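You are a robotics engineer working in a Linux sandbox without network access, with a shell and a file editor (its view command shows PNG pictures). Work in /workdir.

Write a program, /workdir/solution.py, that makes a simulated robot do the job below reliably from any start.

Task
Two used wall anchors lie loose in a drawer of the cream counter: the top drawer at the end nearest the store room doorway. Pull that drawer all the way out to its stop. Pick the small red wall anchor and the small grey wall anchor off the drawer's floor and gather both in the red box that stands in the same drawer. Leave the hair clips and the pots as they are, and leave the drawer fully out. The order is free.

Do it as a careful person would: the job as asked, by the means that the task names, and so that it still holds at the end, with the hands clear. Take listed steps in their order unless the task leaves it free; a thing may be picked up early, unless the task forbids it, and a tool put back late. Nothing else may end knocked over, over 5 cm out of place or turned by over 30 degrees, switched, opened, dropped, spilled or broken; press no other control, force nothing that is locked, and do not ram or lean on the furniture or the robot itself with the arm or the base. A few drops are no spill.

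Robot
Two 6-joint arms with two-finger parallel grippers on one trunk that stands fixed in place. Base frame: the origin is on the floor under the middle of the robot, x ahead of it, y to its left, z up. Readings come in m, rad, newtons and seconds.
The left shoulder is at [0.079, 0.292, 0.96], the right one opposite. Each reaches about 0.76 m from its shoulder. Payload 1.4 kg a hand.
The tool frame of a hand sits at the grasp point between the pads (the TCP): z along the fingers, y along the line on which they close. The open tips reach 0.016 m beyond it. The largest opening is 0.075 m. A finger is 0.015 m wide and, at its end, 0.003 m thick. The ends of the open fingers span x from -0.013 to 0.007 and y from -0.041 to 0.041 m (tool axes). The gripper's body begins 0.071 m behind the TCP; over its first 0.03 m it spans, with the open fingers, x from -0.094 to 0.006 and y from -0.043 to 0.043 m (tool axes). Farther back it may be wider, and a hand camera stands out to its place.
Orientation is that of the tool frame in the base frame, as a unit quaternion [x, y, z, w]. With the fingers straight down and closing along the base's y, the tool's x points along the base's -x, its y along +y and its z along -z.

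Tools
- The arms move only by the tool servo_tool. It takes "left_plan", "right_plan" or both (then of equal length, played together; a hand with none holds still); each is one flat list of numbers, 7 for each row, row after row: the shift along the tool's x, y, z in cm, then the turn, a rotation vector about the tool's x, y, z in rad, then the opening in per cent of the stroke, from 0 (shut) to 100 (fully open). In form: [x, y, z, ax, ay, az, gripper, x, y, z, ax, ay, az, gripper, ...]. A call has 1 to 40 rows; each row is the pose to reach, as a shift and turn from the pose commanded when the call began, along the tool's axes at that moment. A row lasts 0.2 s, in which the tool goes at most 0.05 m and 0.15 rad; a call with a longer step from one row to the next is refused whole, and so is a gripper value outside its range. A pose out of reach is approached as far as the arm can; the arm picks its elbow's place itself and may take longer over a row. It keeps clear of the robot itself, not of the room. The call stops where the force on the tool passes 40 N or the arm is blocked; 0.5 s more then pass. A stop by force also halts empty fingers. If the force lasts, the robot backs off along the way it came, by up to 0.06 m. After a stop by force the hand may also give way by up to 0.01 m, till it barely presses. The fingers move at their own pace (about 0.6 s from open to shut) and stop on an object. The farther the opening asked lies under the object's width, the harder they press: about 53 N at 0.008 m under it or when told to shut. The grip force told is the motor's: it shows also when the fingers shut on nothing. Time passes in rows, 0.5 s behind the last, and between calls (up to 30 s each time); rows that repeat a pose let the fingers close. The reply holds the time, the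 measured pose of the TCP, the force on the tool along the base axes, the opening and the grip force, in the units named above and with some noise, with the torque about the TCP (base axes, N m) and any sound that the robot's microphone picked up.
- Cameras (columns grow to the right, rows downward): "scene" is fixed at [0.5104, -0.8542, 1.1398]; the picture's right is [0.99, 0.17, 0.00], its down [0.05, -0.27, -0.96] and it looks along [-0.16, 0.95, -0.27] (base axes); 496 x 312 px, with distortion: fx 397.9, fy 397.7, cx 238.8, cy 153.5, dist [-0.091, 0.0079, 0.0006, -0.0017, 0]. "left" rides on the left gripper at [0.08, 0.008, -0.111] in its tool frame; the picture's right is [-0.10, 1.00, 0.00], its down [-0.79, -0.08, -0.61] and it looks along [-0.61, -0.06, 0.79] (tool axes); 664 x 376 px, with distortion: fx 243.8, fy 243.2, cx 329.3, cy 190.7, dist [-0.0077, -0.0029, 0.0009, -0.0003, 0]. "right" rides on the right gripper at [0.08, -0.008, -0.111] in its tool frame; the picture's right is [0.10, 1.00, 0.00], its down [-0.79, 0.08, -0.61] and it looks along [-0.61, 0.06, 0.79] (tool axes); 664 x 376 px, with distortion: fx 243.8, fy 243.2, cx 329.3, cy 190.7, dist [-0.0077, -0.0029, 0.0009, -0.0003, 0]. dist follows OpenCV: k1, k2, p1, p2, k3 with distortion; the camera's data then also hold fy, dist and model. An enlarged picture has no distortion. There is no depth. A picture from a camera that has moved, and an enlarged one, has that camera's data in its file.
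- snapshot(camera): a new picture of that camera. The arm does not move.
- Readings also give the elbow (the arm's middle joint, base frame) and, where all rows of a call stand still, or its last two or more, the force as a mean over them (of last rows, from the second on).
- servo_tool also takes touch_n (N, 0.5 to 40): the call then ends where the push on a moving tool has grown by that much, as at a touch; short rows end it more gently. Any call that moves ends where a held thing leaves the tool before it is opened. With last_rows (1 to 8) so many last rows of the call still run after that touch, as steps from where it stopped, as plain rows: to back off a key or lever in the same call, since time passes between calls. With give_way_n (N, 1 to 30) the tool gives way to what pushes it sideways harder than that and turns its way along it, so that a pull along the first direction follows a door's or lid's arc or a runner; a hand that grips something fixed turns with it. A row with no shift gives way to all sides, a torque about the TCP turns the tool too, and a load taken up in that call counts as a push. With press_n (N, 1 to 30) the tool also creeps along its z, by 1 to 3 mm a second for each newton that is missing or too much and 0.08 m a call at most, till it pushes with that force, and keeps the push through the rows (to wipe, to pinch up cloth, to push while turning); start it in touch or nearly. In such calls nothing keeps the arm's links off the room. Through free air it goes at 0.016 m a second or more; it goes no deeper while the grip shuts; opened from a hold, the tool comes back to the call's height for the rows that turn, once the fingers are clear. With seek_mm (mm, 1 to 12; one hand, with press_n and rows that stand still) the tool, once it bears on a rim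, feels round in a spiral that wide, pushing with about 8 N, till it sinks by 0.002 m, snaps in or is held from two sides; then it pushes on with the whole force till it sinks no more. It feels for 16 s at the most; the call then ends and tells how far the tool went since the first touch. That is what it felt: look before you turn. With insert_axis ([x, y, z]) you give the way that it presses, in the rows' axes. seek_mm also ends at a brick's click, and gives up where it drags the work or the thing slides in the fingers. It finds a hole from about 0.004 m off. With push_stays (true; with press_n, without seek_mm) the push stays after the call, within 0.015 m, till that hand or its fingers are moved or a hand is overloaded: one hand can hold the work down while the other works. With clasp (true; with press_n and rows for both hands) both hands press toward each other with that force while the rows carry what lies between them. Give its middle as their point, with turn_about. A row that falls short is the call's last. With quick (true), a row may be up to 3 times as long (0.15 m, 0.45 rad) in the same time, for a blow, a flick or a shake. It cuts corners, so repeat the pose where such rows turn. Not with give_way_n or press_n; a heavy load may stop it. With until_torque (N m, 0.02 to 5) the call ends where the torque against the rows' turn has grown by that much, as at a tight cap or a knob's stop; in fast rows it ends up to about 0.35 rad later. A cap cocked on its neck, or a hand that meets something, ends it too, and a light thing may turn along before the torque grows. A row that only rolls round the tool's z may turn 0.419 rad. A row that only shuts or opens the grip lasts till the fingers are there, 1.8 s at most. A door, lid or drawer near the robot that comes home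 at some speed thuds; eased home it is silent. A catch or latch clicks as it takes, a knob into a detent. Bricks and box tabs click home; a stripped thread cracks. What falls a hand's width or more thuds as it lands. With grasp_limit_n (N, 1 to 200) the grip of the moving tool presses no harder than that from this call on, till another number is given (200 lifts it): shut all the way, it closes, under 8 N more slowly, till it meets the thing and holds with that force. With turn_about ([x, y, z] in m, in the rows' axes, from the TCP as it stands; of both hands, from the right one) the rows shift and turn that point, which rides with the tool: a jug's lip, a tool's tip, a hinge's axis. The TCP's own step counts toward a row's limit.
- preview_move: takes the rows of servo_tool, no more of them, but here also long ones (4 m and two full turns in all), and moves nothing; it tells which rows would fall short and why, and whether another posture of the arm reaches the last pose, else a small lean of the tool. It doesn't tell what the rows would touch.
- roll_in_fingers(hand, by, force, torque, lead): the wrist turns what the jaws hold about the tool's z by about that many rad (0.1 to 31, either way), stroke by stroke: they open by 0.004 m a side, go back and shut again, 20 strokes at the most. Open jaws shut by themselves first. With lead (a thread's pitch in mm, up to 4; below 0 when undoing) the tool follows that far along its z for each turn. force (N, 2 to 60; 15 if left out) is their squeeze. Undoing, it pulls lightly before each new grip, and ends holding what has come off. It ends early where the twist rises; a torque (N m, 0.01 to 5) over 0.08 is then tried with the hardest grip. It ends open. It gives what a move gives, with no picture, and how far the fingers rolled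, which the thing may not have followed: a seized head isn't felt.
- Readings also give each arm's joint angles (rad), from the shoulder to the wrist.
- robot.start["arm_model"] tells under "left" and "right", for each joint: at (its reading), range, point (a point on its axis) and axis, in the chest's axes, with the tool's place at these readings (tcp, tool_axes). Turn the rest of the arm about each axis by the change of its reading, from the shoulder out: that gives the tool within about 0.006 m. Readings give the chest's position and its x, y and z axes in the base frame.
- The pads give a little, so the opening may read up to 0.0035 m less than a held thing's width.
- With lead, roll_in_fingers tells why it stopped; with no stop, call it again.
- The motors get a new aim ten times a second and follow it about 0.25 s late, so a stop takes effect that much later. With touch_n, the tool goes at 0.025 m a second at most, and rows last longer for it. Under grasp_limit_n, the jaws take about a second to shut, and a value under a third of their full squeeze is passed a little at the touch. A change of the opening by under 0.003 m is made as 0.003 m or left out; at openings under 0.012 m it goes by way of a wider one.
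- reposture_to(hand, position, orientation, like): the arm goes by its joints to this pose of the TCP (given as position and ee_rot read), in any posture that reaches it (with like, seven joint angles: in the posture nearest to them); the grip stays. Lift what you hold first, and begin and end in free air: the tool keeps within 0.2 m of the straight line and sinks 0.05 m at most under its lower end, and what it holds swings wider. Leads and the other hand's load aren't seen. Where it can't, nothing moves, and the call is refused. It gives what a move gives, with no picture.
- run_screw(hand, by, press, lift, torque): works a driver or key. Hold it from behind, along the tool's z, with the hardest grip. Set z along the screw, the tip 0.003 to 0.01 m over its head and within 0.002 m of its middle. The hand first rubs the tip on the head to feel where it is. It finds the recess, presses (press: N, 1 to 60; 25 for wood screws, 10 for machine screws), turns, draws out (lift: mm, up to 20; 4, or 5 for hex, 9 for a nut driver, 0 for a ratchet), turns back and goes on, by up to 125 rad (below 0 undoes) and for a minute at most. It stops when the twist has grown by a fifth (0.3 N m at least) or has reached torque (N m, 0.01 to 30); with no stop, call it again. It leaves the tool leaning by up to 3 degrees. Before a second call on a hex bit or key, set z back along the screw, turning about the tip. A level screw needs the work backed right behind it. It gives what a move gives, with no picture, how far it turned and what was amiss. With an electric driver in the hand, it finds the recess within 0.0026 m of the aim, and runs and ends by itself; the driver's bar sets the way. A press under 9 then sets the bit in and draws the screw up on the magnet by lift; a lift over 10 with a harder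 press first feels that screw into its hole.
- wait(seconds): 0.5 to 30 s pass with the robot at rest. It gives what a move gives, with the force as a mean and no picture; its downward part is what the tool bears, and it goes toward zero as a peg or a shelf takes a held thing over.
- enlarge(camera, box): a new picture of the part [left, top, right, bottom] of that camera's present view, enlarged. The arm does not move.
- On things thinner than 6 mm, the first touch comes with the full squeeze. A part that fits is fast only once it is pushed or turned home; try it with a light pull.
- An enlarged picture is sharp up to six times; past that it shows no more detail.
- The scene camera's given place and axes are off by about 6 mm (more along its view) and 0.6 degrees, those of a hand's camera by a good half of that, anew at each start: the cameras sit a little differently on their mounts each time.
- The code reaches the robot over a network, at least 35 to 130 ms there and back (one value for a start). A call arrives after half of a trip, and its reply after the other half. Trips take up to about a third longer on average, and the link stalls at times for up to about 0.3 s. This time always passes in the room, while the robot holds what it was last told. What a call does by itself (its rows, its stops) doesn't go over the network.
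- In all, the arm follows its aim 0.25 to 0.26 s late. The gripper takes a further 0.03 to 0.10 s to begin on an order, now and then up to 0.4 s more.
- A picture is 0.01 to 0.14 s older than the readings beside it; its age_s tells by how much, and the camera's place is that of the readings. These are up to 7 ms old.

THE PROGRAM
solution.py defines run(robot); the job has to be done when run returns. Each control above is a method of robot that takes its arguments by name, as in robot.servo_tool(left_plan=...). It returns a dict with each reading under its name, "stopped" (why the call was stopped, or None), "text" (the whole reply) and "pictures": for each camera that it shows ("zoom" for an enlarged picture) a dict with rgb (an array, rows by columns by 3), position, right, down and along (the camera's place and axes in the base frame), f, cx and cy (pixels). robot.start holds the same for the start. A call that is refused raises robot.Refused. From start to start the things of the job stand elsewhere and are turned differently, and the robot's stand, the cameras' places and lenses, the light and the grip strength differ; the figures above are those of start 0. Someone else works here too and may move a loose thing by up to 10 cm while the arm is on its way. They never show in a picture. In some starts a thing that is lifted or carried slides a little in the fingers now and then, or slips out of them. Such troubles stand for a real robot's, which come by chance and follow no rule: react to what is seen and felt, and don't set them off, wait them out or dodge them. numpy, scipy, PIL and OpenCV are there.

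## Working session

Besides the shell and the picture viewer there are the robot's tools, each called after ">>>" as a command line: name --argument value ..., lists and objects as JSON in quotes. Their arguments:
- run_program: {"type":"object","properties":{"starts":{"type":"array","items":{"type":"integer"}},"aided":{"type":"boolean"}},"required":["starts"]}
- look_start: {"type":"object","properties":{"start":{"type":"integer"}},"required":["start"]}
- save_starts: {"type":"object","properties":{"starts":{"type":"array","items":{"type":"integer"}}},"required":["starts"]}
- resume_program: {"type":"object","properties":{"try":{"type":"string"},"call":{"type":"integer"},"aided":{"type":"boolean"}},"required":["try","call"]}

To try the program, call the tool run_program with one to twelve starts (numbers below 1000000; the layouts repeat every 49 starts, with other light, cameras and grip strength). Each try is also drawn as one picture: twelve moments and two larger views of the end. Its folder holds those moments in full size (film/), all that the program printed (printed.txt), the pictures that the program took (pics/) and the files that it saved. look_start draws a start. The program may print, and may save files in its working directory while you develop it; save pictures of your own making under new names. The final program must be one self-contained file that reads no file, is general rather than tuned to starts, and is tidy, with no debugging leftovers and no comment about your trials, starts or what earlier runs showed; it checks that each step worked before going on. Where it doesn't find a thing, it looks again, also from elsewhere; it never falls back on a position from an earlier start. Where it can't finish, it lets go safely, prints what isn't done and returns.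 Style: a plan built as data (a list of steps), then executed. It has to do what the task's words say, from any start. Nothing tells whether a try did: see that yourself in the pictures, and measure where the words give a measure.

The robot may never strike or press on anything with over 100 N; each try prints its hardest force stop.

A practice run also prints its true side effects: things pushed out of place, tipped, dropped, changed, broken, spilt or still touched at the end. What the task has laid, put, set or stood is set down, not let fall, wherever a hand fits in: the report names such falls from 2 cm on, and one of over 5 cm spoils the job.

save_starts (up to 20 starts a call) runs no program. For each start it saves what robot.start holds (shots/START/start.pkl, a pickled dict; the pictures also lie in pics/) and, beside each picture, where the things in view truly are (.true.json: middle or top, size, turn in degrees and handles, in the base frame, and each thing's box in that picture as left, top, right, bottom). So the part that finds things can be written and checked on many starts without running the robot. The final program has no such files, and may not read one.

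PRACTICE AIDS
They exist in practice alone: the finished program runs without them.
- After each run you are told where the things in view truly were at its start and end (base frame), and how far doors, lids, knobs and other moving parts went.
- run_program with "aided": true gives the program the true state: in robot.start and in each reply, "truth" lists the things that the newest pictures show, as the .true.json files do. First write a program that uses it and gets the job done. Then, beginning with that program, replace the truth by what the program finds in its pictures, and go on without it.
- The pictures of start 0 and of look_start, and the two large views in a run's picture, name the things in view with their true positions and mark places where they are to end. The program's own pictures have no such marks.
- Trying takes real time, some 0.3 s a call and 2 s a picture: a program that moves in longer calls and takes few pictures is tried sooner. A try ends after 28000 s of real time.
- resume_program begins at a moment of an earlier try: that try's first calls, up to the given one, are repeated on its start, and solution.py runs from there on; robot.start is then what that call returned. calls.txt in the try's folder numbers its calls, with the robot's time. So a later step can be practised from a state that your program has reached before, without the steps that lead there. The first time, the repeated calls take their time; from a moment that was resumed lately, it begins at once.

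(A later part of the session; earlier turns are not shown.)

View /workdir/view/a.png

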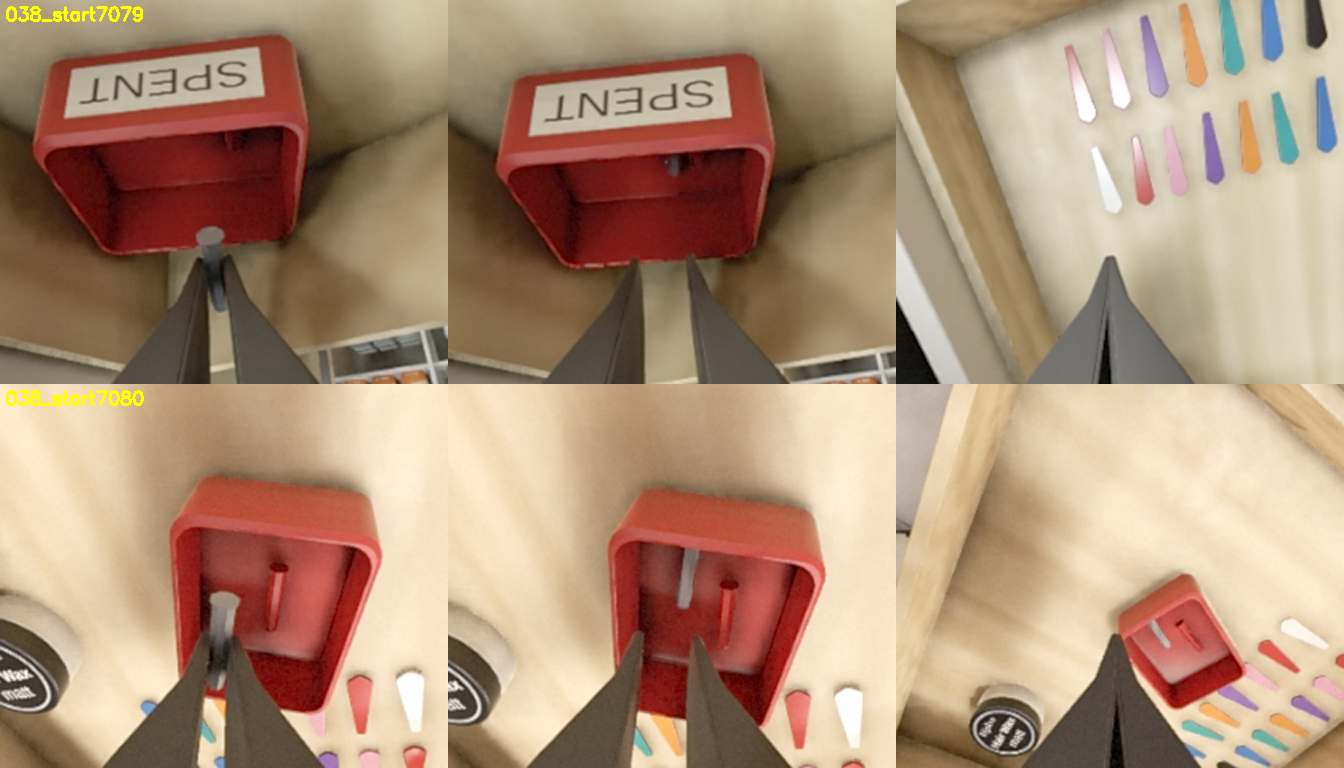

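```bash
cd /workdir && wc -l solution.py && cat solution.py | sed -n 1,420p
```

```text
1649 solution.py
"""Pull the top drawer of the cream counter out to its stop and gather its two wall anchors in its red box.

The arms' readings are off by several degrees, so each hand picture is fitted to the counter's edges; the fits
tell where the counter stands, how far the drawer is out and how each arm differs from its readings.
Unless said otherwise, poses are in the counter's frame: origin on the ground under the shut drawer's handle,
x into the counter, y to the left, z up.
"""
from collections import namedtuple
from contextlib import suppress
from itertools import product

import cv2
import numpy as np
from scipy.ndimage import gaussian_filter1d
from scipy.optimize import least_squares
from scipy.spatial.transform import Rotation


class Trouble(Exception):
    """A step did not work."""


# ---------------------------------------------------------------------------------------------------- poses

UP = np.array([0.0, 0.0, 1.0])
inv = np.linalg.inv


def dot(a, b):
    return np.einsum("...i,...i", a, b)


def norm(v):
    return np.sqrt(dot(v, v))


def unit(v):
    return v / norm(v)[..., None]


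def grid(*axes):
    """Every combination of the given values, one a row."""
    return np.stack(np.meshgrid(*axes, indexing="ij"), -1).reshape(-1, len(axes))


def frame(position, axes):
    out = np.zeros(np.broadcast_shapes(np.shape(position)[:-1], np.shape(axes)[:-2]) + (4, 4))
    out[..., :3, :3], out[..., :3, 3], out[..., 3, 3] = axes, position, 1
    return out


def pose(position=(0, 0, 0), turn=(0, 0, 0)):
    return frame(position, Rotation.from_rotvec(np.array(turn, float)).as_matrix())


def nudge(step):
    """The pose of a shift and a rotation vector, six numbers."""
    return pose(step[..., :3], step[..., 3:6])


def between(a, b):
    """Shift and rotation vector from pose a to pose b, in the axes of a."""
    step = inv(a) @ b
    return np.concatenate([step[..., :3, 3], Rotation.from_matrix(step[..., :3, :3]).as_rotvec()], -1)


def carried(poses, points):
    return points @ np.swapaxes(poses[..., :3, :3], -1, -2) + poses[..., None, :3, 3]


def shifted(poses, by):
    return frame(poses[..., :3, 3] + by, poses[..., :3, :3])


def line(a, b, count=10):
    """Poses on the straight way from a to b."""
    return a @ nudge(np.linspace(0, 1, count)[:, None] * between(a, b))


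def hand_axes(angles):
    """Fingers down, then (degrees) turned about the vertical, leant toward their backs and toward the tool's y."""
    return Rotation.from_euler("ZYX", np.multiply(angles, [1, -1, 1]), degrees=True).as_matrix() * [-1, 1, -1]


def heading(angle):
    return np.stack([np.cos(angle), np.sin(angle), np.zeros_like(angle)], -1)


# ------------------------------------------------------------------------------------------------- the robot

SIDE = {"left": 1, "right": -1}
STROKE = 0.075
SHOULDER_OUT, UPPER_ARM, FOREARM, WRIST, ELBOW_BEND = 0.02, 0.264, 0.2522, 0.0739, 0.2403
TOOL_LENGTH, TOOL_OFFSET = 0.1666, 0.0435
JOINT_LOW = np.array([-2.58, -1.535, 0.5, -1.535, 0.035, -2.059])
JOINT_HIGH = np.array([3.0, 2.059, 3.054, 1.535, 3.106, 2.059])
BEAM = np.array([[-0.1, -0.46, 0.82], [0.16, 0.46, 0.875]])
TIP = 0.016
FINGER_Z = [-0.067, -0.055, -0.04, -0.02, -0.01, 0.0, 0.008, TIP]
FINGER_BACK = [-0.094, -0.094, -0.062, -0.04, -0.03, -0.02, -0.012, -0.004]
FINGER_THICK = [0.027, 0.024, 0.018, 0.01, 0.0065, 0.0046, 0.0033, 0.003]
FINGER_FRONT = 0.007


def arm_base(hand):
    return np.array([0.06, 0.3 * SIDE[hand], 0.96])


def arm_chain(hand, q):
    """For joint angles q: the tool's pose, the elbow, the first wrist joint, the second one and its axis."""
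    q1, q2, q3, q4, q5, q6 = (q[..., k, None] for k in range(6))
    side = SIDE[hand]
    out = heading(-side * q1[..., 0])
    across = np.cross(UP, out)

    def link(pitch):
        return out * np.sin(pitch) + UP * np.cos(pitch)

    elbow = arm_base(hand) + SHOULDER_OUT * out + UPPER_ARM * link(q2)
    knuckle = elbow + FOREARM * link(q2 + q3 - ELBOW_BEND)
    along = link(q2 + q3 + q4)
    wrist, axis = knuckle + WRIST * along, np.cross(across, along)
    z = along * np.sin(q5) - side * across * np.cos(q5)
    x = axis * np.cos(q6) - side * np.cross(z, axis) * np.sin(q6)
    tool = frame(wrist + TOOL_LENGTH * z + TOOL_OFFSET * x, np.stack([x, np.cross(z, x), z], -1))
    return tool, elbow, knuckle, wrist, axis


def arm_joints(hand, tool, least_bend=0):
    """Joint angles for tool poses; beyond the arm's reach the elbow comes out stretched, which is out of range."""
    side, x, z = SIDE[hand], tool[..., :3, 0], tool[..., :3, 2]
    wrist = tool[..., :3, 3] - TOOL_LENGTH * z - TOOL_OFFSET * x - arm_base(hand)
    swing = np.arctan2(wrist[..., 1], wrist[..., 0])
    out = heading(swing)
    across = np.cross(UP, out)
    pitch = np.arctan2(dot(z, out), z[..., 2]) % (2 * np.pi)
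    along = out * np.sin(pitch)[..., None] + UP * np.cos(pitch)[..., None]
    knuckle, axis = wrist - WRIST * along, np.cross(across, along)
    far, high = dot(knuckle, out) - SHOULDER_OUT, knuckle[..., 2]
    stretch = (far**2 + high**2 - UPPER_ARM**2 - FOREARM**2) / (2 * UPPER_ARM * FOREARM)
    bend = np.arccos(np.clip(stretch, -1, np.cos(least_bend)))
    q2 = np.arctan2(far, high) - np.arctan2(FOREARM * np.sin(bend), UPPER_ARM + FOREARM * np.cos(bend))
    q3 = bend + ELBOW_BEND
    q5 = np.arccos(np.clip(-side * dot(z, across), -1, 1))
    q6 = -side * np.arctan2(dot(np.cross(axis, x), z), dot(axis, x))
    return np.stack([-side * swing, q2, q3, pitch - q2 - q3, q5, q6], -1)


def within_reach(hand, poses):
    """The poses, drawn in where they would stretch the elbow so far that the arm no longer follows well."""
    return arm_chain(hand, arm_joints(hand, poses, least_bend=0.2))[0]


def joint_room(q):
    """How far the joint nearest to an end of its range is from it."""
    return np.minimum(q - JOINT_LOW, JOINT_HIGH - q).min(-1)


def finger_points(opening, side):
    """Points on the edges of one finger, in the tool's frame."""
    z = np.r_[np.arange(TIP, -0.04, -0.005), -0.047, -0.055, -0.067]
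    back, outer = np.interp(z, FINGER_Z, FINGER_BACK), opening / 2 + np.interp(z, FINGER_Z, FINGER_THICK)
    front, inner = np.full_like(z, FINGER_FRONT), np.full_like(z, opening / 2)
    edges = (front, inner), (front, outer), ((front + back) / 2, outer), (back, outer), (back, inner)
    return np.concatenate([np.c_[x, side * y, z] for x, y in edges])


def finger_tips(opening):
    half = opening / 2 + FINGER_THICK[-1]
    return grid([FINGER_BACK[-1], FINGER_FRONT], [-half, half], [TIP])


def body_points(opening):
    half = max(0.043, opening / 2 + 0.025)
    return grid(np.linspace(-0.094, 0.006, 7), np.linspace(-half, half, 6), [-0.067, -0.09])


def arm_balls(hand, q, opening):
    """Centres and radii of balls that stand for the hand and forearm, at each row of joint angles."""
    tool, elbow, knuckle, wrist, axis = arm_chain(hand, q)
    rigid = [(np.r_[finger_points(opening, 1), finger_points(opening, -1)], 0.0), (body_points(opening), 0.002),
             (grid([-TOOL_OFFSET], [0], np.linspace(-0.11, -0.19, 5)), 0.031), ([[-0.08, 0, -0.105]], 0.017),
             (grid(np.linspace(0, 0.07, 6), [0.008 * SIDE[hand]], [-0.126]), 0.008),
             ([[0.086, 0.008 * SIDE[hand], -0.125]], 0.02)]
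    parts = [(carried(tool, np.array(points)), radius) for points, radius in rigid]
    along = unit(wrist - knuckle)
    rim = [wrist - 0.082 * axis + 0.025 * (np.cos(a) * along + np.sin(a) * np.cross(axis, along))
           for a in np.arange(8) * np.pi / 4]
    parts += [(np.stack(rim, -2), 0.014), ((wrist - 0.05 * axis)[..., None, :], 0.038),
              (np.linspace(knuckle, elbow, 6, axis=-2), 0.042)]
    return np.concatenate([p for p, _ in parts], -2), np.concatenate([np.full(p.shape[-2], r) for p, r in parts])


# ---------------------------------------------------------------------------------------------- the furniture

FACE, HALF_FRONT, NEXT_DOOR = 0.0334, 0.2494, 0.751
GAPS_Z, PLINTH_Z = (0.665, 0.477, 0.2896), 0.1
HANDLE_Z, HANDLE_PITCH, HANDLE_HALF, HANDLE_RADIUS = 0.771, 0.1895, 0.0646, 0.0057
TOP_FRONT, TOP_END, TOP_UNDER, TOP_Z, RAIL_UNDER = 0.0166, -0.259, 0.8526, 0.8784, 0.8336
PANEL_BACK, PANEL_LOW, PANEL_TOP = 0.0516, 0.67, 0.847
INNER_FRONT, INNER_BACK, INNER_SIDE, OUTER_SIDE, WALL_TOP, FLOOR = 0.0611, 0.511, 0.2125, 0.2227, 0.7954, 0.696
TRAVEL = 0.39


def furniture(out):
    """Solid blocks (low corner, high corner) of the counter with its drawer `out` metres out."""
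    drawer = np.array([[[FACE, -HALF_FRONT, PANEL_LOW], [PANEL_BACK, HALF_FRONT, PANEL_TOP]],
                       [[FACE, -OUTER_SIDE, PANEL_LOW], [INNER_FRONT, OUTER_SIDE, WALL_TOP]],
                       [[FACE, -OUTER_SIDE, PANEL_LOW], [INNER_BACK, -INNER_SIDE, WALL_TOP]],
                       [[FACE, INNER_SIDE, PANEL_LOW], [INNER_BACK, OUTER_SIDE, WALL_TOP]],
                       [[FACE, -OUTER_SIDE, PANEL_LOW], [INNER_BACK, OUTER_SIDE, FLOOR]]]) - [out, 0, 0]
    return np.r_[[[[TOP_FRONT, TOP_END, TOP_UNDER], [0.65, 2, TOP_Z]],
                  [[PANEL_BACK, -HALF_FRONT, RAIL_UNDER], [0.11, HALF_FRONT, TOP_Z]]], drawer]


def surroundings(out):
    """Blocks to keep out of besides: the handle, the carcass, the doorway's wall and what stands on the worktop."""
    return np.array([[[-out - HANDLE_RADIUS, -HANDLE_HALF, HANDLE_Z - HANDLE_RADIUS],
                      [FACE - out, HANDLE_HALF, HANDLE_Z + HANDLE_RADIUS]],
                     [[FACE, OUTER_SIDE, 0], [1, 2, TOP_Z]], [[FACE, -1, 0], [1, -OUTER_SIDE, TOP_Z]],
                     [[FACE, -1, RAIL_UNDER], [1, 2, TOP_Z]], [[-0.02, -1, 0], [1, -0.29, 2]],
                     [[0.07, -1, TOP_Z], [1, 2, 0.96]], [[0.16, -1, TOP_Z], [1, 2, 1.15]]])


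def block_distance(points, blocks):
    """Signed distance from points to the nearest of the blocks."""
    columns, nearest = points.reshape(-1, 3).T.astype(np.float32, order="C"), np.inf
    for low, high in blocks[..., None].astype(np.float32):
        over = np.maximum(low - columns, columns - high)
        nearest = np.minimum(nearest, np.sqrt((np.maximum(over, 0) ** 2).sum(0)) + np.minimum(over.max(0), 0))
    return nearest.reshape(points.shape[:-1])


def hidden(eye, points, blocks):
    """Whether a block stands between the eye and each point."""
    ray = points - eye + 1e-9
    eyes, rays = (np.broadcast_to(v, ray.shape).reshape(-1, 3).T.astype(np.float32, order="C") for v in (eye, ray))
    covered = False
    for low, high in blocks[..., None].astype(np.float32):
        a, b = (low + 0.0015 - eyes) / rays, (high - 0.0015 - eyes) / rays
        enter, leave = np.minimum(a, b).max(0), np.maximum(a, b).min(0)
        covered |= (enter < leave) & (enter < 1) & (leave > 0)
    return covered.reshape(ray.shape[:-1])


def counter_edges(out, shut):
    """The counter's straight edges: how each looks, and its two ends."""
    edges = [("wood" if shut else "step", (TOP_FRONT, TOP_END, TOP_UNDER), (TOP_FRONT, OUTER_SIDE, TOP_UNDER)),
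             ("wood", (TOP_FRONT, OUTER_SIDE, TOP_UNDER), (TOP_FRONT, 1.2, TOP_UNDER)),
             ("step", (TOP_FRONT, TOP_END, TOP_Z), (TOP_FRONT, 1.2, TOP_Z)),
             ("step", (TOP_FRONT, TOP_END, TOP_Z), (0.5, TOP_END, TOP_Z)),
             ("gap", (FACE, HALF_FRONT + 0.001, PLINTH_Z), (FACE, HALF_FRONT + 0.001, 0.82 if shut else 0.65)),
             ("gap", (FACE, NEXT_DOOR, PLINTH_Z), (FACE, NEXT_DOOR, 0.65))]
    for z in HANDLE_Z - HANDLE_PITCH * np.arange(4 if shut else 1):
        edges.append(("bar", (-out, 0.012 - HANDLE_HALF, z), (-out, HANDLE_HALF - 0.012, z)))
        edges += [("bar", (0.012 - out, y, z), (FACE - 0.003 - out, y, z)) for y in (HANDLE_HALF, -HANDLE_HALF)]
    if shut:
        edges += [("gap", (FACE, -HALF_FRONT, z), (FACE, HALF_FRONT, z)) for z in GAPS_Z]
        edges += [("step", (FACE, -HALF_FRONT, PLINTH_Z), (FACE, 1.2, PLINTH_Z)),
                  ("step", (FACE, 0.001 - HALF_FRONT, PLINTH_Z), (FACE, 0.001 - HALF_FRONT, 0.82))]
    else:
        crosswise = [("step", FACE, HALF_FRONT, PANEL_TOP),
                     ("step", PANEL_BACK, HALF_FRONT, PANEL_TOP),
                     ("step", INNER_FRONT, INNER_SIDE, WALL_TOP),
                     ("soft", INNER_FRONT, INNER_SIDE, FLOOR),
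                     ("step", INNER_BACK, INNER_SIDE, WALL_TOP + 0.0034),
                     ("soft", INNER_BACK, INNER_SIDE, FLOOR + 0.003)]
        edges += [(kind, (x - out, -half, z), (x - out, half, z)) for kind, x, half, z in crosswise]
        edges.append(("step", (PANEL_BACK, -INNER_SIDE, RAIL_UNDER), (PANEL_BACK, INNER_SIDE, RAIL_UNDER)))
        lengthwise = [("step", FACE, PANEL_BACK - out, HALF_FRONT, PANEL_TOP),
                      ("step", INNER_FRONT, FACE, INNER_SIDE, WALL_TOP),
                      ("step", INNER_FRONT, FACE, OUTER_SIDE, WALL_TOP),
                      ("soft", INNER_FRONT, FACE, INNER_SIDE, FLOOR)]
        edges += [(kind, (near - out, side * y, z), (far, side * y, z))
                  for side in (1, -1) for kind, near, far, y, z in lengthwise]
    return [np.array(column) for column in zip(*edges)]


# ------------------------------------------------------------------------------- pictures and where they are from

class View:
    """An undistorted hand picture; `pose` is its camera's and `out` the drawer's, once they are fitted."""

    def __init__(self, hand, picture):
        self.hand = hand
        self.lens = np.array([[picture["f"], 0, picture["cx"]],
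                              [0, picture.get("fy", picture["f"]), picture["cy"]], [0, 0, 1]])
        self.rgb = cv2.undistort(picture["rgb"], self.lens, np.array(picture.get("dist", np.zeros(5))))
        axes = Rotation.from_matrix(np.transpose([picture["right"], picture["down"], picture["along"]]))
        self.told = frame(picture["position"], axes.as_matrix())
        level = np.log(self.rgb.astype(np.float32) + 12)
        self.tones = np.dstack([level.mean(2), level[..., 0] - level[..., 2], level[..., 0] - level[..., 1]])
        self.blocked = self.pose = self.out = self.fit = None

    def pixels(self, points, camera=None):
        local = carried(inv(self.pose if camera is None else camera), points)
        return local[..., :2] / np.maximum(local[..., 2:], 1e-3) * self.lens.diagonal()[:2] + self.lens[:2, 2]

    def mask_hand(self, mount, opening):
        self.blocked = np.ones(self.rgb.shape[:2], np.uint8)
        self.blocked[5:-5, 5:-5] = 0
        for part in finger_points(opening, 1), finger_points(opening, -1), body_points(opening):
            hull = cv2.convexHull(self.pixels(part, mount).round().astype(np.int32))
            cv2.fillConvexPoly(self.blocked, hull, 1)
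            cv2.polylines(self.blocked, [hull], True, 1, 7)

    def in_sight(self, pixels):
        return lookup(self.blocked, pixels) == 0


def lookup(image, pixels):
    """The image at the nearest pixels; places beyond its border read as the border."""
    whole = np.clip(pixels + 0.5, 0, [image.shape[1] - 1, image.shape[0] - 1]).astype(int)
    return image[whole[..., 1], whole[..., 0]]


def sample(image, pixels):
    """The image between its pixels, at a two-dimensional array of places."""
    return cv2.remap(image, np.clip(pixels, -1e4, 1e4).astype(np.float32), None, cv2.INTER_LINEAR,
                     borderMode=cv2.BORDER_REPLICATE)


def fit_mount(view, mount, opening):
    """Where the camera truly sits on the hand, from the outline of the open fingers."""
    z = np.arange(0.011, -0.03, -0.002)
    inner = np.c_[np.interp(z, [-0.03, 0, 0.011], [-0.0365, -0.0156, -0.0065]), np.full_like(z, opening / 2), z]
    outer = np.c_[np.full_like(z, FINGER_FRONT), opening / 2 + np.interp(z, FINGER_Z, FINGER_THICK), z]
    points, normals = [], []
    for side, (edge, outward) in product((1, -1), ((inner, -1), (outer, 1))):
        points.append(edge * [1, side, 1])
        normal = unit(np.gradient(view.pixels(points[-1], mount), axis=0))[:, ::-1] * [1, -1]
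        normals.append(normal * np.sign(normal[:, :1]) * side * outward)
    points, normals = np.concatenate(points), np.concatenate(normals)
    shade = cv2.GaussianBlur(np.sqrt(view.rgb.max(2).astype(np.float32)), (0, 0), 1.2)
    slope = np.dstack(np.gradient(shade)[::-1])
    for span, count in (0.011, 23), (0.001, 9):
        tries = shifted(mount, grid(*[np.linspace(-span, span, count)] * 3))
        mount = tries[np.tanh(dot(sample(slope, view.pixels(points, tries)), normals) / 2).sum(1).argmax()]
    return mount


class Lines:
    """The straight lines of a picture, most of which run along the counter's axes."""

    def __init__(self, view):
        grey = cv2.cvtColor(view.rgb, cv2.COLOR_RGB2GRAY)
        found = cv2.createLineSegmentDetector(cv2.LSD_REFINE_STD, 0.8, 0.6, 1.0).detect(grey)[0]
        ends = np.zeros((0, 2, 2)) if found is None else found.reshape(-1, 2, 2).astype(float)
        self.ends = ends[(norm(ends[:, 0] - ends[:, 1]) > 12) & view.in_sight(ends.mean(1))]
        self.length = norm(self.ends[:, 0] - self.ends[:, 1])
        rays = unit(np.concatenate([self.ends, np.ones((len(self.ends), 2, 1))], 2) @ inv(view.lens).T)
        self.normal, self.middle = unit(np.cross(rays[:, 0], rays[:, 1])), unit(rays.sum(1))
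        self.shape = grey.shape

    def skew(self, camera):
        """The angle between each line and each of the counter's axes."""
        axes = np.swapaxes(camera[..., :3, :3], -1, -2)
        return np.abs(self.normal @ axes) / np.sqrt(np.maximum(1 - (self.middle @ axes) ** 2, 0.01))

    def agreement(self, camera):
        return np.exp(-0.5 * (self.skew(camera).min(-1) / 0.025) ** 2) @ self.length

    def nearness(self, camera):
        """For each of the counter's axes, how near each pixel is to a line along it."""
        maps = []
        for along in (self.skew(camera) < 0.03 + 1.5 / self.length[:, None]).T:
            canvas = np.ones(self.shape, np.uint8)
            cv2.polylines(canvas, list(self.ends[along].round().astype(np.int32)), False, 0)
            maps.append(np.exp(-0.5 * (cv2.distanceTransform(canvas, cv2.DIST_L2, 3) / 3.5) ** 2))
        return maps


Fit = namedtuple("Fit", "step information found expected support surprise")


class EdgeFit:
    """Fits a picture to the counter's edges. A step is seven numbers: the camera's shift and turn from where it is
    expected, and the drawer's shift; `spread` is their covariance beforehand."""

    def __init__(self, view, lines, camera, out, spread, things):
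        self.view, self.lines, self.camera, self.out, self.spread = view, lines, camera, out, spread
        self.shut, self.things = out < 0.02, things - [out, 0, 0]
        self.kinds, self.starts, self.ends = counter_edges(out, self.shut)
        _, starts, ends = counter_edges(out + 1, self.shut)
        self.slides = starts - self.starts, ends - self.ends
        self.random = np.random.default_rng(0)

    def places(self, edge, part, step):
        share = part[:, None]
        slide = self.slides[0][edge] * (1 - share) + self.slides[1][edge] * share
        return self.starts[edge] * (1 - share) + self.ends[edge] * share + slide * step[..., 6, None, None]

    def pixels(self, edge, part, step):
        return self.view.pixels(self.places(edge, part, step), self.camera @ nudge(step))

    def unhidden(self, edge, part, step):
        blocks = np.r_[furniture(self.out + step[6])[:1 if self.shut else None], self.things]
        return ~hidden((self.camera @ nudge(step))[:3, 3], self.places(edge, part, step), blocks)

    def search_turn(self):
        """The step after which the picture's lines run along the counter's axes, and the spread that is left."""
        spread = self.spread[3:6, 3:6]
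        whiten = inv(np.linalg.cholesky(spread))
        tries = self.random.multivariate_normal(np.zeros(3), 1.5 * spread, 4000)
        merit = self.lines.agreement(self.camera @ pose(turn=tries)) - 10 * norm(tries @ whiten.T) ** 2
        turn = least_squares(
            lambda w: np.r_[self.lines.skew(self.camera @ pose(turn=w)).min(-1) * self.lines.length, 0.4 * whiten @ w],
            tries[merit.argmax()], loss="cauchy", f_scale=0.4).x
        gain = self.spread[:, 3:6] @ inv(spread + 0.004**2 * np.eye(3))
        return gain @ turn, self.spread - gain @ self.spread[3:6]

    def search_place(self, step, spread):
        """The few most likely steps around this one after which the counter's edges lie on the picture's lines."""
        counts = np.ceil(norm(self.ends - self.starts) / np.where(self.kinds == "bar", 0.012, 0.03)).astype(int)
        edge = np.repeat(np.arange(len(counts)), counts)
        part = np.concatenate([(np.arange(n) + 0.5) / n for n in counts])
        keep = self.unhidden(edge, part, step)
        edge, part = edge[keep], part[keep]
        axis = np.abs(self.ends - self.starts).argmax(1)[edge]
        nearness = np.dstack(self.lines.nearness(self.camera @ nudge(step))) - 0.2
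```

```bash
cd /workdir && sed -n 420,860p solution.py
```

```text
        nearness = np.dstack(self.lines.nearness(self.camera @ nudge(step))) - 0.2
        nearness[self.view.blocked > 0] = 0
        weight = inv(spread)

        def merit(steps):
            near = lookup(nearness, self.pixels(edge, part, steps))[:, np.arange(len(edge)), axis]
            return near.sum(1) - 0.5 * dot((steps - step) @ weight, steps - step)

        batches = 30 if np.trace(spread) > 0.05**2 else 3
        tries = self.random.multivariate_normal(step, 1.5 * spread, (batches, 1000))
        best = tries.reshape(-1, 7)[np.argsort(np.concatenate([merit(batch) for batch in tries]))[-4 * batches:]]
        for size in 0.012, 0.006, 0.003:
            jitter = self.random.multivariate_normal(np.zeros(7), inv(weight + np.eye(7) / size**2), (len(best), 60))
            jitter[:, 0] = 0
            best = np.array([tries[merit(tries).argmax()] for tries in best[:, None] + jitter])
        chosen = []
        for candidate in best[np.argsort(-merit(best))]:
            if all(norm(candidate - other) > 0.008 for other in chosen):
                chosen.append(candidate)
        return chosen[:3]

    def stations(self, step):
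        """Places on the edges in sight, about ten pixels apart."""
        shape = len(self.kinds), 300
        edge, part = np.repeat(np.arange(shape[0]), shape[1]), np.tile(np.linspace(0, 1, shape[1]), shape[0])
        pixels = self.pixels(edge, part, step)
        seen = (self.view.in_sight(pixels) & self.unhidden(edge, part, step)).reshape(shape)
        run = np.cumsum(norm(np.diff(pixels.reshape(*shape, 2), axis=1)) * seen[:, 1:] * seen[:, :-1], axis=1)
        chosen = np.pad(np.diff((run + 6) // 10) > 0, ((0, 0), (2, 0))).ravel()
        return edge[chosen], part[chosen]

    def measure(self, edge, part, step, window):
        """Where each edge crosses the normal through its station, and how plain it is there."""
        kind, at = self.kinds[edge], self.pixels(edge, part, step)
        along = unit(self.pixels(edge, part + 1e-3, step) - at)
        normal = along[:, ::-1] * [-1, 1]
        depth = carried(inv(self.camera @ nudge(step)), self.places(edge, part, step))[:, 2]
        radius = (kind == "bar") * HANDLE_RADIUS * self.view.lens[0, 0] / np.maximum(depth, 0.05)
        reach = int(window + radius.max() + 4)
        offsets = np.arange(-reach, reach + 0.1, 0.5)
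        across = at[:, None] + offsets[:, None] * normal[:, None]
        profile = np.mean([sample(self.view.tones, across + k * along[:, None]) for k in range(-4, 5, 2)], 0)
        slope = 2 * gaussian_filter1d(profile, 1.6, axis=1, order=1)
        response = np.select([kind[:, None] == k for k in ("gap", "wood", "soft")],
                             [12 * gaussian_filter1d(profile[..., 0], 2, axis=1, order=2), 2 * np.abs(slope[..., 1]),
                              np.abs(slope[..., 0])], norm(slope * [1, 1.5, 1.5]))
        for k in np.flatnonzero(radius):
            response[k] = np.sqrt(np.interp(offsets + radius[k], offsets, response[k])
                                  * np.interp(offsets - radius[k], offsets, response[k]))
        left, middle, right, offsets = response[:, :-2], response[:, 1:-1], response[:, 2:], offsets[1:-1]
        peaks = middle * (middle >= left) * (middle >= right) * self.view.in_sight(across[:, 1:-1])
        peaks *= np.exp(-(offsets / window) ** 2) * (np.abs(offsets) <= window)
        best = np.arange(len(edge)), peaks.argmax(1)
        offset = offsets[best[1]] + 0.25 * (left - right)[best] / np.minimum((left - 2 * middle + right)[best], -1e-9)
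        plain = (peaks[best] > 0.012) * np.tanh(middle[best] / 0.06) / (1 + np.isin(kind, ("soft", "bar")))
        return at + np.clip(offset, -window, window)[:, None] * normal, normal, plain

    def refine(self, step):
        prior, probes = inv(self.spread), np.r_[[np.zeros(7)], 1e-5 * np.eye(7)]
        for window in 7, 5, 4, 3:
            edge, part = self.stations(step)
            if len(edge) < 10:
                return Fit(step, None, 0, 0, 0, 0)
            target, normal, plain = self.measure(edge, part, step, window)
            for _ in range(4):
                misses = dot(self.pixels(edge, part, step + probes) - target, normal)
                miss, slope = misses[0], (misses[1:] - misses[0]) / 1e-5
                weight = (plain / 0.8) ** 2 / (1 + (miss / max(0.7, window / 4)) ** 2)
                weight /= 1 + np.where(self.kinds[edge] == "soft", 1.2, 0.15) ** 2 * np.bincount(edge, weight)[edge]
                information = slope * weight @ slope.T
                step = step - np.linalg.solve(information + prior, slope @ (weight * miss) + prior @ step)
        found = (plain > 0) & (np.abs(miss) < np.where(self.kinds[edge] == "soft", 2, 1))
        return Fit(step, information, found.sum(), len(edge), plain @ found, step @ prior @ step)

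    def fits(self):
        steps = self.search_place(*self.search_turn())
        if np.trace(self.spread) < 0.05**2:
            steps += [np.zeros(7)] + self.search_place(np.zeros(7), self.spread)
        return [self.refine(step) for step in steps]


class Estimate:
    """A Kalman filter over the counter's place (x, y, turn), the drawer's travel and, for each arm, the offsets of
    its joints and the shift and turn of its base."""

    OUT = 3
    OFFSETS = {"left": slice(4, 10), "right": slice(16, 22)}
    BASE = {"left": slice(10, 16), "right": slice(22, 28)}
    PICTURE_NOISE = np.diag([0.0007] * 3 + [0.002] * 3 + [0.0005]) ** 2

    def __init__(self):
        self.state = np.r_[0.6, np.zeros(27)]
        self.spread = np.diag([0.12, 0.18, 0.2, 0.0003] + ([0.05] * 6 + [0.007] * 3 + [0.012] * 3) * 2) ** 2
        self.mount, self.seen_at, self.located = {}, {}, False

    @property
    def out(self):
        return self.state[self.OUT]

    def set_out(self, out, doubt):
        self.state[self.OUT] = out
        self.spread[self.OUT] = self.spread[:, self.OUT] = 0
        self.spread[self.OUT, self.OUT] = doubt**2

    def doubt_drawer(self, by):
        """Allows for the drawer having moved by about that much."""
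        self.spread[self.OUT, self.OUT] += by**2

    def robot_frame(self, state=None):
        x, y, turn = (self.state if state is None else state)[:3]
        return inv(pose((x, y, 0), (0, 0, turn)))

    def arm_frame(self, hand, state=None):
        state = self.state if state is None else state
        return self.robot_frame(state) @ pose(arm_base(hand)) @ nudge(state[self.BASE[hand]]) @ pose(-arm_base(hand))

    def tool(self, hand, q, state=None):
        """Where the tool truly is when the joints read q."""
        state = self.state if state is None else state
        return self.arm_frame(hand, state) @ arm_chain(hand, q + state[self.OFFSETS[hand]])[0]

    def joints(self, hand, tool):
        """What the joints read when the tool truly has this pose, and how much room they have left there."""
        true = arm_joints(hand, inv(self.arm_frame(hand)) @ tool)
        read = true - self.state[self.OFFSETS[hand]]
        return read, np.minimum(joint_room(true), joint_room(read))

    def linearised(self, hand, q, state):
        states = state + np.r_[[np.zeros(len(state))], 1e-5 * np.eye(len(state))]
        cameras = np.array([self.tool(hand, q, s) for s in states]) @ self.mount[hand]
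        return cameras[0], np.c_[between(cameras[0], cameras[1:]) / 1e-5, np.arange(len(state)) == self.OUT].T

    def doubt(self, hand):
        """How far the camera may be from where its last picture was taken to be."""
        slope = self.linearised(hand, self.seen_at[hand], self.state)[1][:3]
        return np.sqrt(np.trace(slope @ self.spread @ slope.T))

    def drift(self, hand, q):
        """The offsets change with the posture, and the drawer may creep."""
        index = np.arange(len(self.state))[self.OFFSETS[hand]]
        self.spread[index, index] += 0.002**2 + 0.008**2 * np.abs(q - self.seen_at.get(hand, q))
        self.doubt_drawer(0.0003)
        self.seen_at[hand] = q

    def likely_turns(self, view, lines):
        """The ways the counter may face, from the directions of the picture's lines."""
        tilt = np.arange(-0.15, 0.16, 0.025)
        tries = grid(np.arange(-np.pi / 4, np.pi / 4, 0.025), tilt, tilt)
        cameras = frame(np.zeros(3), Rotation.from_euler("ZYX", tries).as_matrix()) @ view.told
        turns = np.pi / 2 * np.arange(-1, 2) - tries[lines.agreement(cameras).argmax(), 0]
        return turns[np.abs(turns) < 1.3]

    def take(self, view, q, things):
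        """Fits the view and learns from it; tells whether it fitted. At first the counter is sought all over."""
        self.drift(view.hand, q)
        view.pose, view.out = self.tool(view.hand, q) @ self.mount[view.hand], self.out
        lines, fits = Lines(view), []
        for turn in [self.state[2]] if self.located else self.likely_turns(view, lines):
            state = np.r_[self.state[:2], turn, self.state[3:]]
            camera, slope = self.linearised(view.hand, q, state)
            fitter = EdgeFit(view, lines, camera, self.out, slope @ self.spread @ slope.T + self.PICTURE_NOISE, things)
            fits += [(fit, camera, state) for fit in fitter.fits()]
        fit, camera, state = max(fits, key=lambda f: 2 * f[0].support - 0.5 * f[0].expected - 1.5 * f[0].surprise)
        view.fit = fit
        least, share = (30, 0.6) if self.located else (100, 0.8)
        if fit.found < max(least, share * fit.expected) or fit.surprise > 50:
            return False
        view.pose, view.out = camera @ nudge(fit.step), self.out + fit.step[6]
        noise, self.state, self.located = inv(fit.information + np.eye(7)) + self.PICTURE_NOISE, state, True
        for _ in range(4):
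            camera, slope = self.linearised(view.hand, q, self.state)
            gain = self.spread @ slope.T @ inv(slope @ self.spread @ slope.T + noise)
            miss = np.r_[between(camera, view.pose), view.out - self.out]
            self.state = state + gain @ (miss + slope @ (self.state - state))
        self.spread -= gain @ slope @ self.spread
        self.spread = (self.spread + self.spread.T) / 2
        return True


# ---------------------------------------------------------------------------------------- what lies in the drawer
# These places are in the drawer's frame, which is the counter's moved out with the drawer.

ANCHOR_LENGTH, ANCHOR_RADIUS = 0.038, 0.0043
BOX_HALF, BOX_CORNER, BOX_RIM, BOX_FLOOR = np.array([0.05, 0.04]), 0.011, FLOOR + 0.045, FLOOR + 0.003
POT_RADIUS, POT_RING, POT_TOP = 0.036, 0.0295, FLOOR + 0.04
CELL = 0.001
MAP_X, MAP_Y = np.arange(0.02, 0.55, CELL), np.arange(-0.24, 0.24, CELL)
MAP = grid(MAP_X, MAP_Y).reshape(len(MAP_X), len(MAP_Y), 2)
INSIDE = np.clip(MAP, [INNER_FRONT + 0.004, 0.004 - INNER_SIDE], [INNER_BACK - 0.004, INNER_SIDE - 0.004])
LYING = FLOOR + ANCHOR_RADIUS
COLOURS = "red", "grey"

Anchor = namedtuple("Anchor", "centre angle sightings")
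Patch = namedtuple("Patch", "centre angle length misfit whole")


def cells(places):
    """The map's column and row of places."""
    return ((places[..., :2] - MAP[0, 0]) / CELL)[..., ::-1]


def at_height(places, z):
    return np.concatenate([places, np.full_like(places[..., :1], z)], -1)


def cast(eye, points, z):
    """Where the rays from the eye through points are at this height."""
    return eye + (points - eye) * (z - eye[..., 2:]) / (points[..., 2:] - eye[..., 2:])


def grown(mask, radius):
    disc = cv2.getStructuringElement(cv2.MORPH_ELLIPSE, (2 * radius + 1,) * 2)
    return cv2.dilate(mask.astype(np.uint8), disc) > 0


def filled(places):
    """The map's cells within the convex hull of places."""
    mask = np.zeros(MAP.shape[:2], np.uint8)
    cv2.fillConvexPoly(mask, cv2.convexHull((16 * cells(places)).round().astype(np.int32)), 1, shift=4)
    return mask > 0


def wall_gap(places):
    """How far inside the drawer's walls places are."""
    x, y = places[..., 0], places[..., 1]
    return np.min([x - INNER_FRONT, INNER_BACK - x, INNER_SIDE - np.abs(y)], 0)


def box_frame(box):
    return pose((box[0], box[1], 0), (0, 0, box[2]))


def box_outline(box):
    """Points round the box's rim and round its foot."""
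    corners = np.repeat([[1, 1], [-1, 1], [-1, -1], [1, -1]], 3, 0) * (BOX_HALF - BOX_CORNER)
    rim = corners + BOX_CORNER * heading(np.pi / 4 * (2 * np.arange(4)[:, None] + np.arange(3)).ravel())[:, :2]
    return carried(box_frame(box), np.r_[at_height(rim, BOX_RIM), at_height(rim, FLOOR)])


def same_place(box, other):
    return norm(box[:2] - other[:2]) < 0.007 and abs(np.sin(box[2] - other[2])) < 0.1


def pot_outline(pot):
    rim = pot + POT_RADIUS * heading(np.arange(16) * np.pi / 8)[:, :2]
    return np.r_[at_height(rim, POT_TOP), at_height(rim, FLOOR)]


def anchor_points(anchor):
    along = np.linspace(-1, 1, 7)[:, None] * (ANCHOR_LENGTH / 2 - ANCHOR_RADIUS)
    return at_height(anchor.centre, LYING) + along * heading(anchor.angle)


def around(anchor, radius):
    """The map's cells that are so near to the anchor's axis."""
    return norm(MAP[:, :, None] - anchor_points(anchor)[:, :2]).min(-1) < radius


def lies_as(anchor, other):
    return norm(anchor.centre - other.centre) < 0.007 and abs(np.sin(anchor.angle - other.angle)) < 0.2


def into_wall(anchor):
    """The shift by which an anchor was seen sunk into a wall, where it cannot lie."""
    reach = np.abs(anchor_points(anchor)[0, :2] - anchor.centre) + ANCHOR_RADIUS
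    return anchor.centre - np.clip(anchor.centre, [INNER_FRONT, -INNER_SIDE] + reach, [INNER_BACK, INNER_SIDE] - reach)


class DrawerMap:
    """A view redrawn as from straight above, true to scale at one height; `odd` is how it differs from the wood."""

    def __init__(self, view, height):
        self.eye, self.height, self.out = view.pose[:3, 3] + [view.out, 0, 0], height, view.out
        pixels = view.pixels(at_height(MAP - [view.out, 0], height))
        behind = hidden(self.eye, at_height(INSIDE, height), furniture(view.out) + [view.out, 0, 0])
        self.seen = view.in_sight(pixels) & ~behind
        self.tones = cv2.GaussianBlur(sample(view.tones, pixels), (0, 0), 0.8)
        hue = np.abs(self.tones[..., 2] - 0.12) < 0.2
        self.wood = np.median(self.tones[self.seen & hue], 0) if (self.seen & hue).any() else np.zeros(3)
        woody = self.seen & (np.abs(self.tones[..., 2] - self.wood[2]) < 0.22)
        rough = np.where(woody[..., None], self.tones - self.wood, 0)
        smooth = cv2.medianBlur(np.clip(128 + rough * [50, 200, 200], 0, 255).astype(np.uint8), 41)
        self.odd = self.tones - self.wood - (smooth - 128.0) / [50, 200, 200]
        light, warm, ruddy = np.moveaxis(self.odd, -1, 0)
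        self.red = self.seen & (ruddy > 0.3) & (ruddy > 0.65 * warm)
        self.bare = (np.abs(ruddy) < 0.14) & (-0.11 < warm) & (warm < 0.35)
        self.strange = (np.abs(ruddy) > 0.2) | (warm < -0.15) | (light < -0.8)

    def silhouette(self, outline):
        return filled(cast(self.eye, outline, self.height))

    def find_box(self, known):
        """The place and turn of the box whose silhouette covers the large red patch, if the view leaves no doubt;
        else the known box, unless its mouth is seen to be gone. Its sides tell little, as one bears a white label."""
        if known is not None:
            shown = self.silhouette(box_outline(known)[:12]) & self.seen
            known = None if shown.sum() > 1500 and self.red[shown].mean() < 0.4 else known
        patch = grown(~grown(~self.red, 8), 11) & self.red & (self.odd[..., 2] > 0.5)
        if patch.sum() < 1500:
            return known
        hull, border = self.silhouette(at_height(MAP[patch], self.height)), grown(~self.seen, 4)
        side, top = (np.where(hull | border, self.red, np.clip(self.odd[..., 2] / least * 3 - 3, -1, 1))
                     for least in (0.2, 0.5))

        def merit(box):
            outline = box_outline(box)
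            moved = 1 if known is None else norm(np.r_[box[:2] - known[:2], 0.05 * np.sin(box[2] - known[2])])
            in_wall = max(-0.004 - wall_gap(outline).min(), 0)
            whole, mouth = self.silhouette(outline), self.silhouette(outline[:12])
            return top[mouth].sum() + side[whole & ~mouth].sum() + 400 * np.exp(-(moved / 0.02) ** 2) - 2e5 * in_wall

        def climb(box, sizes):
            best = merit(box)
            for size in sizes:
                steps = size * np.r_[np.eye(3), -np.eye(3)] * [1, 1, 20]
                while True:
                    merits = [merit(box + step) for step in steps]
                    if max(merits) <= best:
                        break
                    box, best = box + steps[np.argmax(merits)], max(merits)
            return box

        middle = MAP[patch].mean(0)
        middle -= (self.eye[:2] - middle) * (BOX_RIM - FLOOR) / 2 / (self.eye[2] - self.height)
        starts = [np.r_[middle, turn] for turn in np.arange(6) * np.pi / 6] + ([] if known is None else [known])
        fits = [climb(start, (0.008, 0.004, 0.002)) for start in starts]
        box = climb(max(fits, key=merit), (0.001, 0.0005))
        rivals = [*fits, *(box + grid(*[[-0.0071, 0, 0.0071]] * 2, [-0.15, 0, 0.15]))]
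        lead = merit(box) - max(merit(rival) for rival in rivals if not same_place(rival, box))
        if lead > 150 and merit(box) > 0.65 * (self.silhouette(box_outline(box)) & self.seen).sum():
            return box
        moved = known is None or (norm(box[:2] - known[:2]) > 0.015 and merit(box) > merit(known) + 600)
        return None if moved else known

    def find_pots(self, known):
        """The middles of the black lids with their white rings; a known one stays unless it is seen to be gone."""
        span = np.arange(-45, 46) * CELL
        radius, seen = np.hypot(*np.meshgrid(span, span)), self.seen[..., None].astype(np.float32)

        def round_about(inner, outer):
            ring = (inner <= radius) & (radius < outer)
            sums = cv2.filter2D(np.dstack([self.tones[..., :2] * seen, seen]), -1, ring / ring.sum(),
                                borderType=cv2.BORDER_CONSTANT)
            return np.moveaxis(sums[..., :2] / np.maximum(sums[..., 2:], 0.01), -1, 0), sums[..., 2]

        (white, _), shown = round_about(POT_RING - 0.001, POT_RING + 0.001)
        black = np.maximum(*(round_about(POT_RING + by - 0.001, POT_RING + by + 0.001)[0][0] for by in (-0.004, 0.004)))
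        neutral = self.wood[1] - round_about(0, POT_RING)[0][1]
        pots = [pot for pot in known if lookup((shown < 0.7) | grown(neutral > 0.1, 8), cells(pot))]
        likely = (white - black > 0.25) & (neutral > 0.15) & (shown > 0.5) & (wall_gap(MAP) > POT_RADIUS - 0.008)
        merit = (white - black + neutral) * shown * likely
        while merit.max() > 0.2:
            best = np.unravel_index(merit.argmax(), merit.shape)
            merit[norm(MAP - MAP[best]) < 1.7 * POT_RADIUS] = 0
            pots = [other for other in pots if norm(other - MAP[best]) > 1.5 * POT_RADIUS] + [MAP[best]]
        return pots

    def strength(self, colour):
        """How much each place looks like an anchor of this colour; nothing where it does not."""
        _, warm, ruddy = np.moveaxis(self.odd, -1, 0)
        if colour == "red":
            return ruddy * (self.red & (warm > 0.35 * ruddy))
        return -warm * (warm < -0.11) * ~grown(self.seen & ((ruddy > 0.2) | (ruddy < -0.28)), 2)

    def patches(self, colour, free, solid):
        """The patches of this colour on the floor that is free to see, with how ill each fits an anchor. One with a
        hidden end is placed by its other end; it counts as whole only if something solid leaves no room for a clip."""
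        strength = self.strength(colour) * free
        _, labels, stats, _ = cv2.connectedComponentsWithStats((strength > 0).astype(np.uint8))
        patches = []
        for k in 1 + np.flatnonzero(stats[1:, cv2.CC_STAT_AREA] > 120):
            patch = labels == k
            patch &= strength > 0.4 * np.percentile(strength[patch], 90)
            axes = np.linalg.eigh(np.cov(MAP[patch].T))[1][:, ::-1]
            along, across = (MAP[patch] @ axes).T
            ends = np.percentile(along, [0.5, 99.5])
            length, width = np.ptp(ends) + CELL, 3.7 * across.std()
            centre = axes @ [ends.mean(), across.mean()]
            slant = np.abs((centre - self.eye[:2]) @ axes) / (self.eye[2] - LYING)

            def strips(lengthwise, crosswise):
                return np.array([cells(centre + side * grid(lengthwise, crosswise) @ axes.T) for side in (1, -1)])

            beyond = strips(length / 2 + np.arange(0.004, 0.0075, CELL), [-CELL, 0, CELL])
            beside = strips(np.linspace(-0.3, 0.3, 7) * length, [width / 2 + 0.003])
            tone = np.median(self.odd[patch], 0)
            taper = abs(np.log((along > ends.mean()).sum() / max((along < ends.mean()).sum(), 1) + 1e-6))
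            veiled, short, whole = (1 - lookup(free, beyond).mean(1)) / 0.3, ANCHOR_LENGTH + 0.002 - length, True
            ragged = np.maximum(veiled, (1 - lookup(self.bare, beyond).mean(1)) / 0.6)
            if veiled.max() >= 1:
                onward = axes[:, 0] * (1, -1)[veiled.argmax()]
                centre, short, ragged[veiled.argmax()] = centre + onward * short / 2, min(short, short / 2), 0
                whole = lookup(solid, cells(centre + np.outer(np.arange(0.016, 0.03, CELL), onward))).any()
            misfit = max(abs(short) / 0.008, abs(width - 2 * ANCHOR_RADIUS * np.hypot(1, slant[1])) / 0.004,
                         (1 - patch.sum() * CELL**2 / (length * width)) / 0.4, taper / 0.45, ragged.max(),
                         (1 - lookup(self.bare & free, beside).mean(1).max()) / 0.35,
                         norm(slant) / 2.2, abs(tone[0] + tone[1] + 0.54) / 0.45 if colour == "grey" else 0)
            if wall_gap(centre) > -0.002 and centre[0] < self.out + 0.08:
                patches.append(Patch(centre, np.arctan2(axes[1, 0], axes[0, 0]), length, misfit, whole))
        return sorted(patches, key=lambda patch: patch.misfit)

    def find_anchor(self, colour, patches, free, known):
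        """The anchor of this colour; the known one stays unless it is seen again, or seen to be gone or a clip."""
        if known is not None:
            near = [patch for patch in patches if norm(patch.centre - known.centre) < 0.018]
            points = cells(anchor_points(known))
            shown = lookup(~grown(~free, 3), points)
            gone = shown.sum() >= 4 and not lookup(grown(self.strength(colour) > 0, 4), points)[shown].any()
            if near and near[0].misfit < 1:
                return Anchor(*near[0][:2], known.sightings + 1)
            if not gone and not any(0.052 < patch.length < 0.062 for patch in near):
                return known
        return next((Anchor(*patch[:2], 1) for patch in patches if patch.whole and patch.misfit < 1), None)


class Contents:
    """What the pictures have shown in the drawer so far."""

    def __init__(self):
        self.box, self.pots, self.anchors, self.boxed = None, [], dict.fromkeys(COLOURS), {}
        self.clutter = np.zeros(MAP.shape[:2], bool)
        self.unseen = np.ones(MAP.shape[:2], bool)

    def update(self, view):
        floor = DrawerMap(view, LYING)
        if floor.eye[2] > WALL_TOP:
            tops = DrawerMap(view, POT_TOP)
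            self.box, self.pots = tops.find_box(self.box), tops.find_pots(self.pots)
        tall = grown(~grown(~floor.red, 11), 12)
        for outline in self.outlines():
            tall |= grown(floor.silhouette(outline), 2)
        free = floor.seen & ~tall
        self.clutter[free] = floor.strange[free]
        self.unseen &= grown(~free, 12)
        for colour in COLOURS:
            patches = floor.patches(colour, free, self.footprints())
            self.anchors[colour] = floor.find_anchor(colour, patches, free, self.anchors[colour])
            for patch in patches:
                if patch.misfit < 1 and not patch.whole:
                    self.unseen |= around(patch, 0.015)
```

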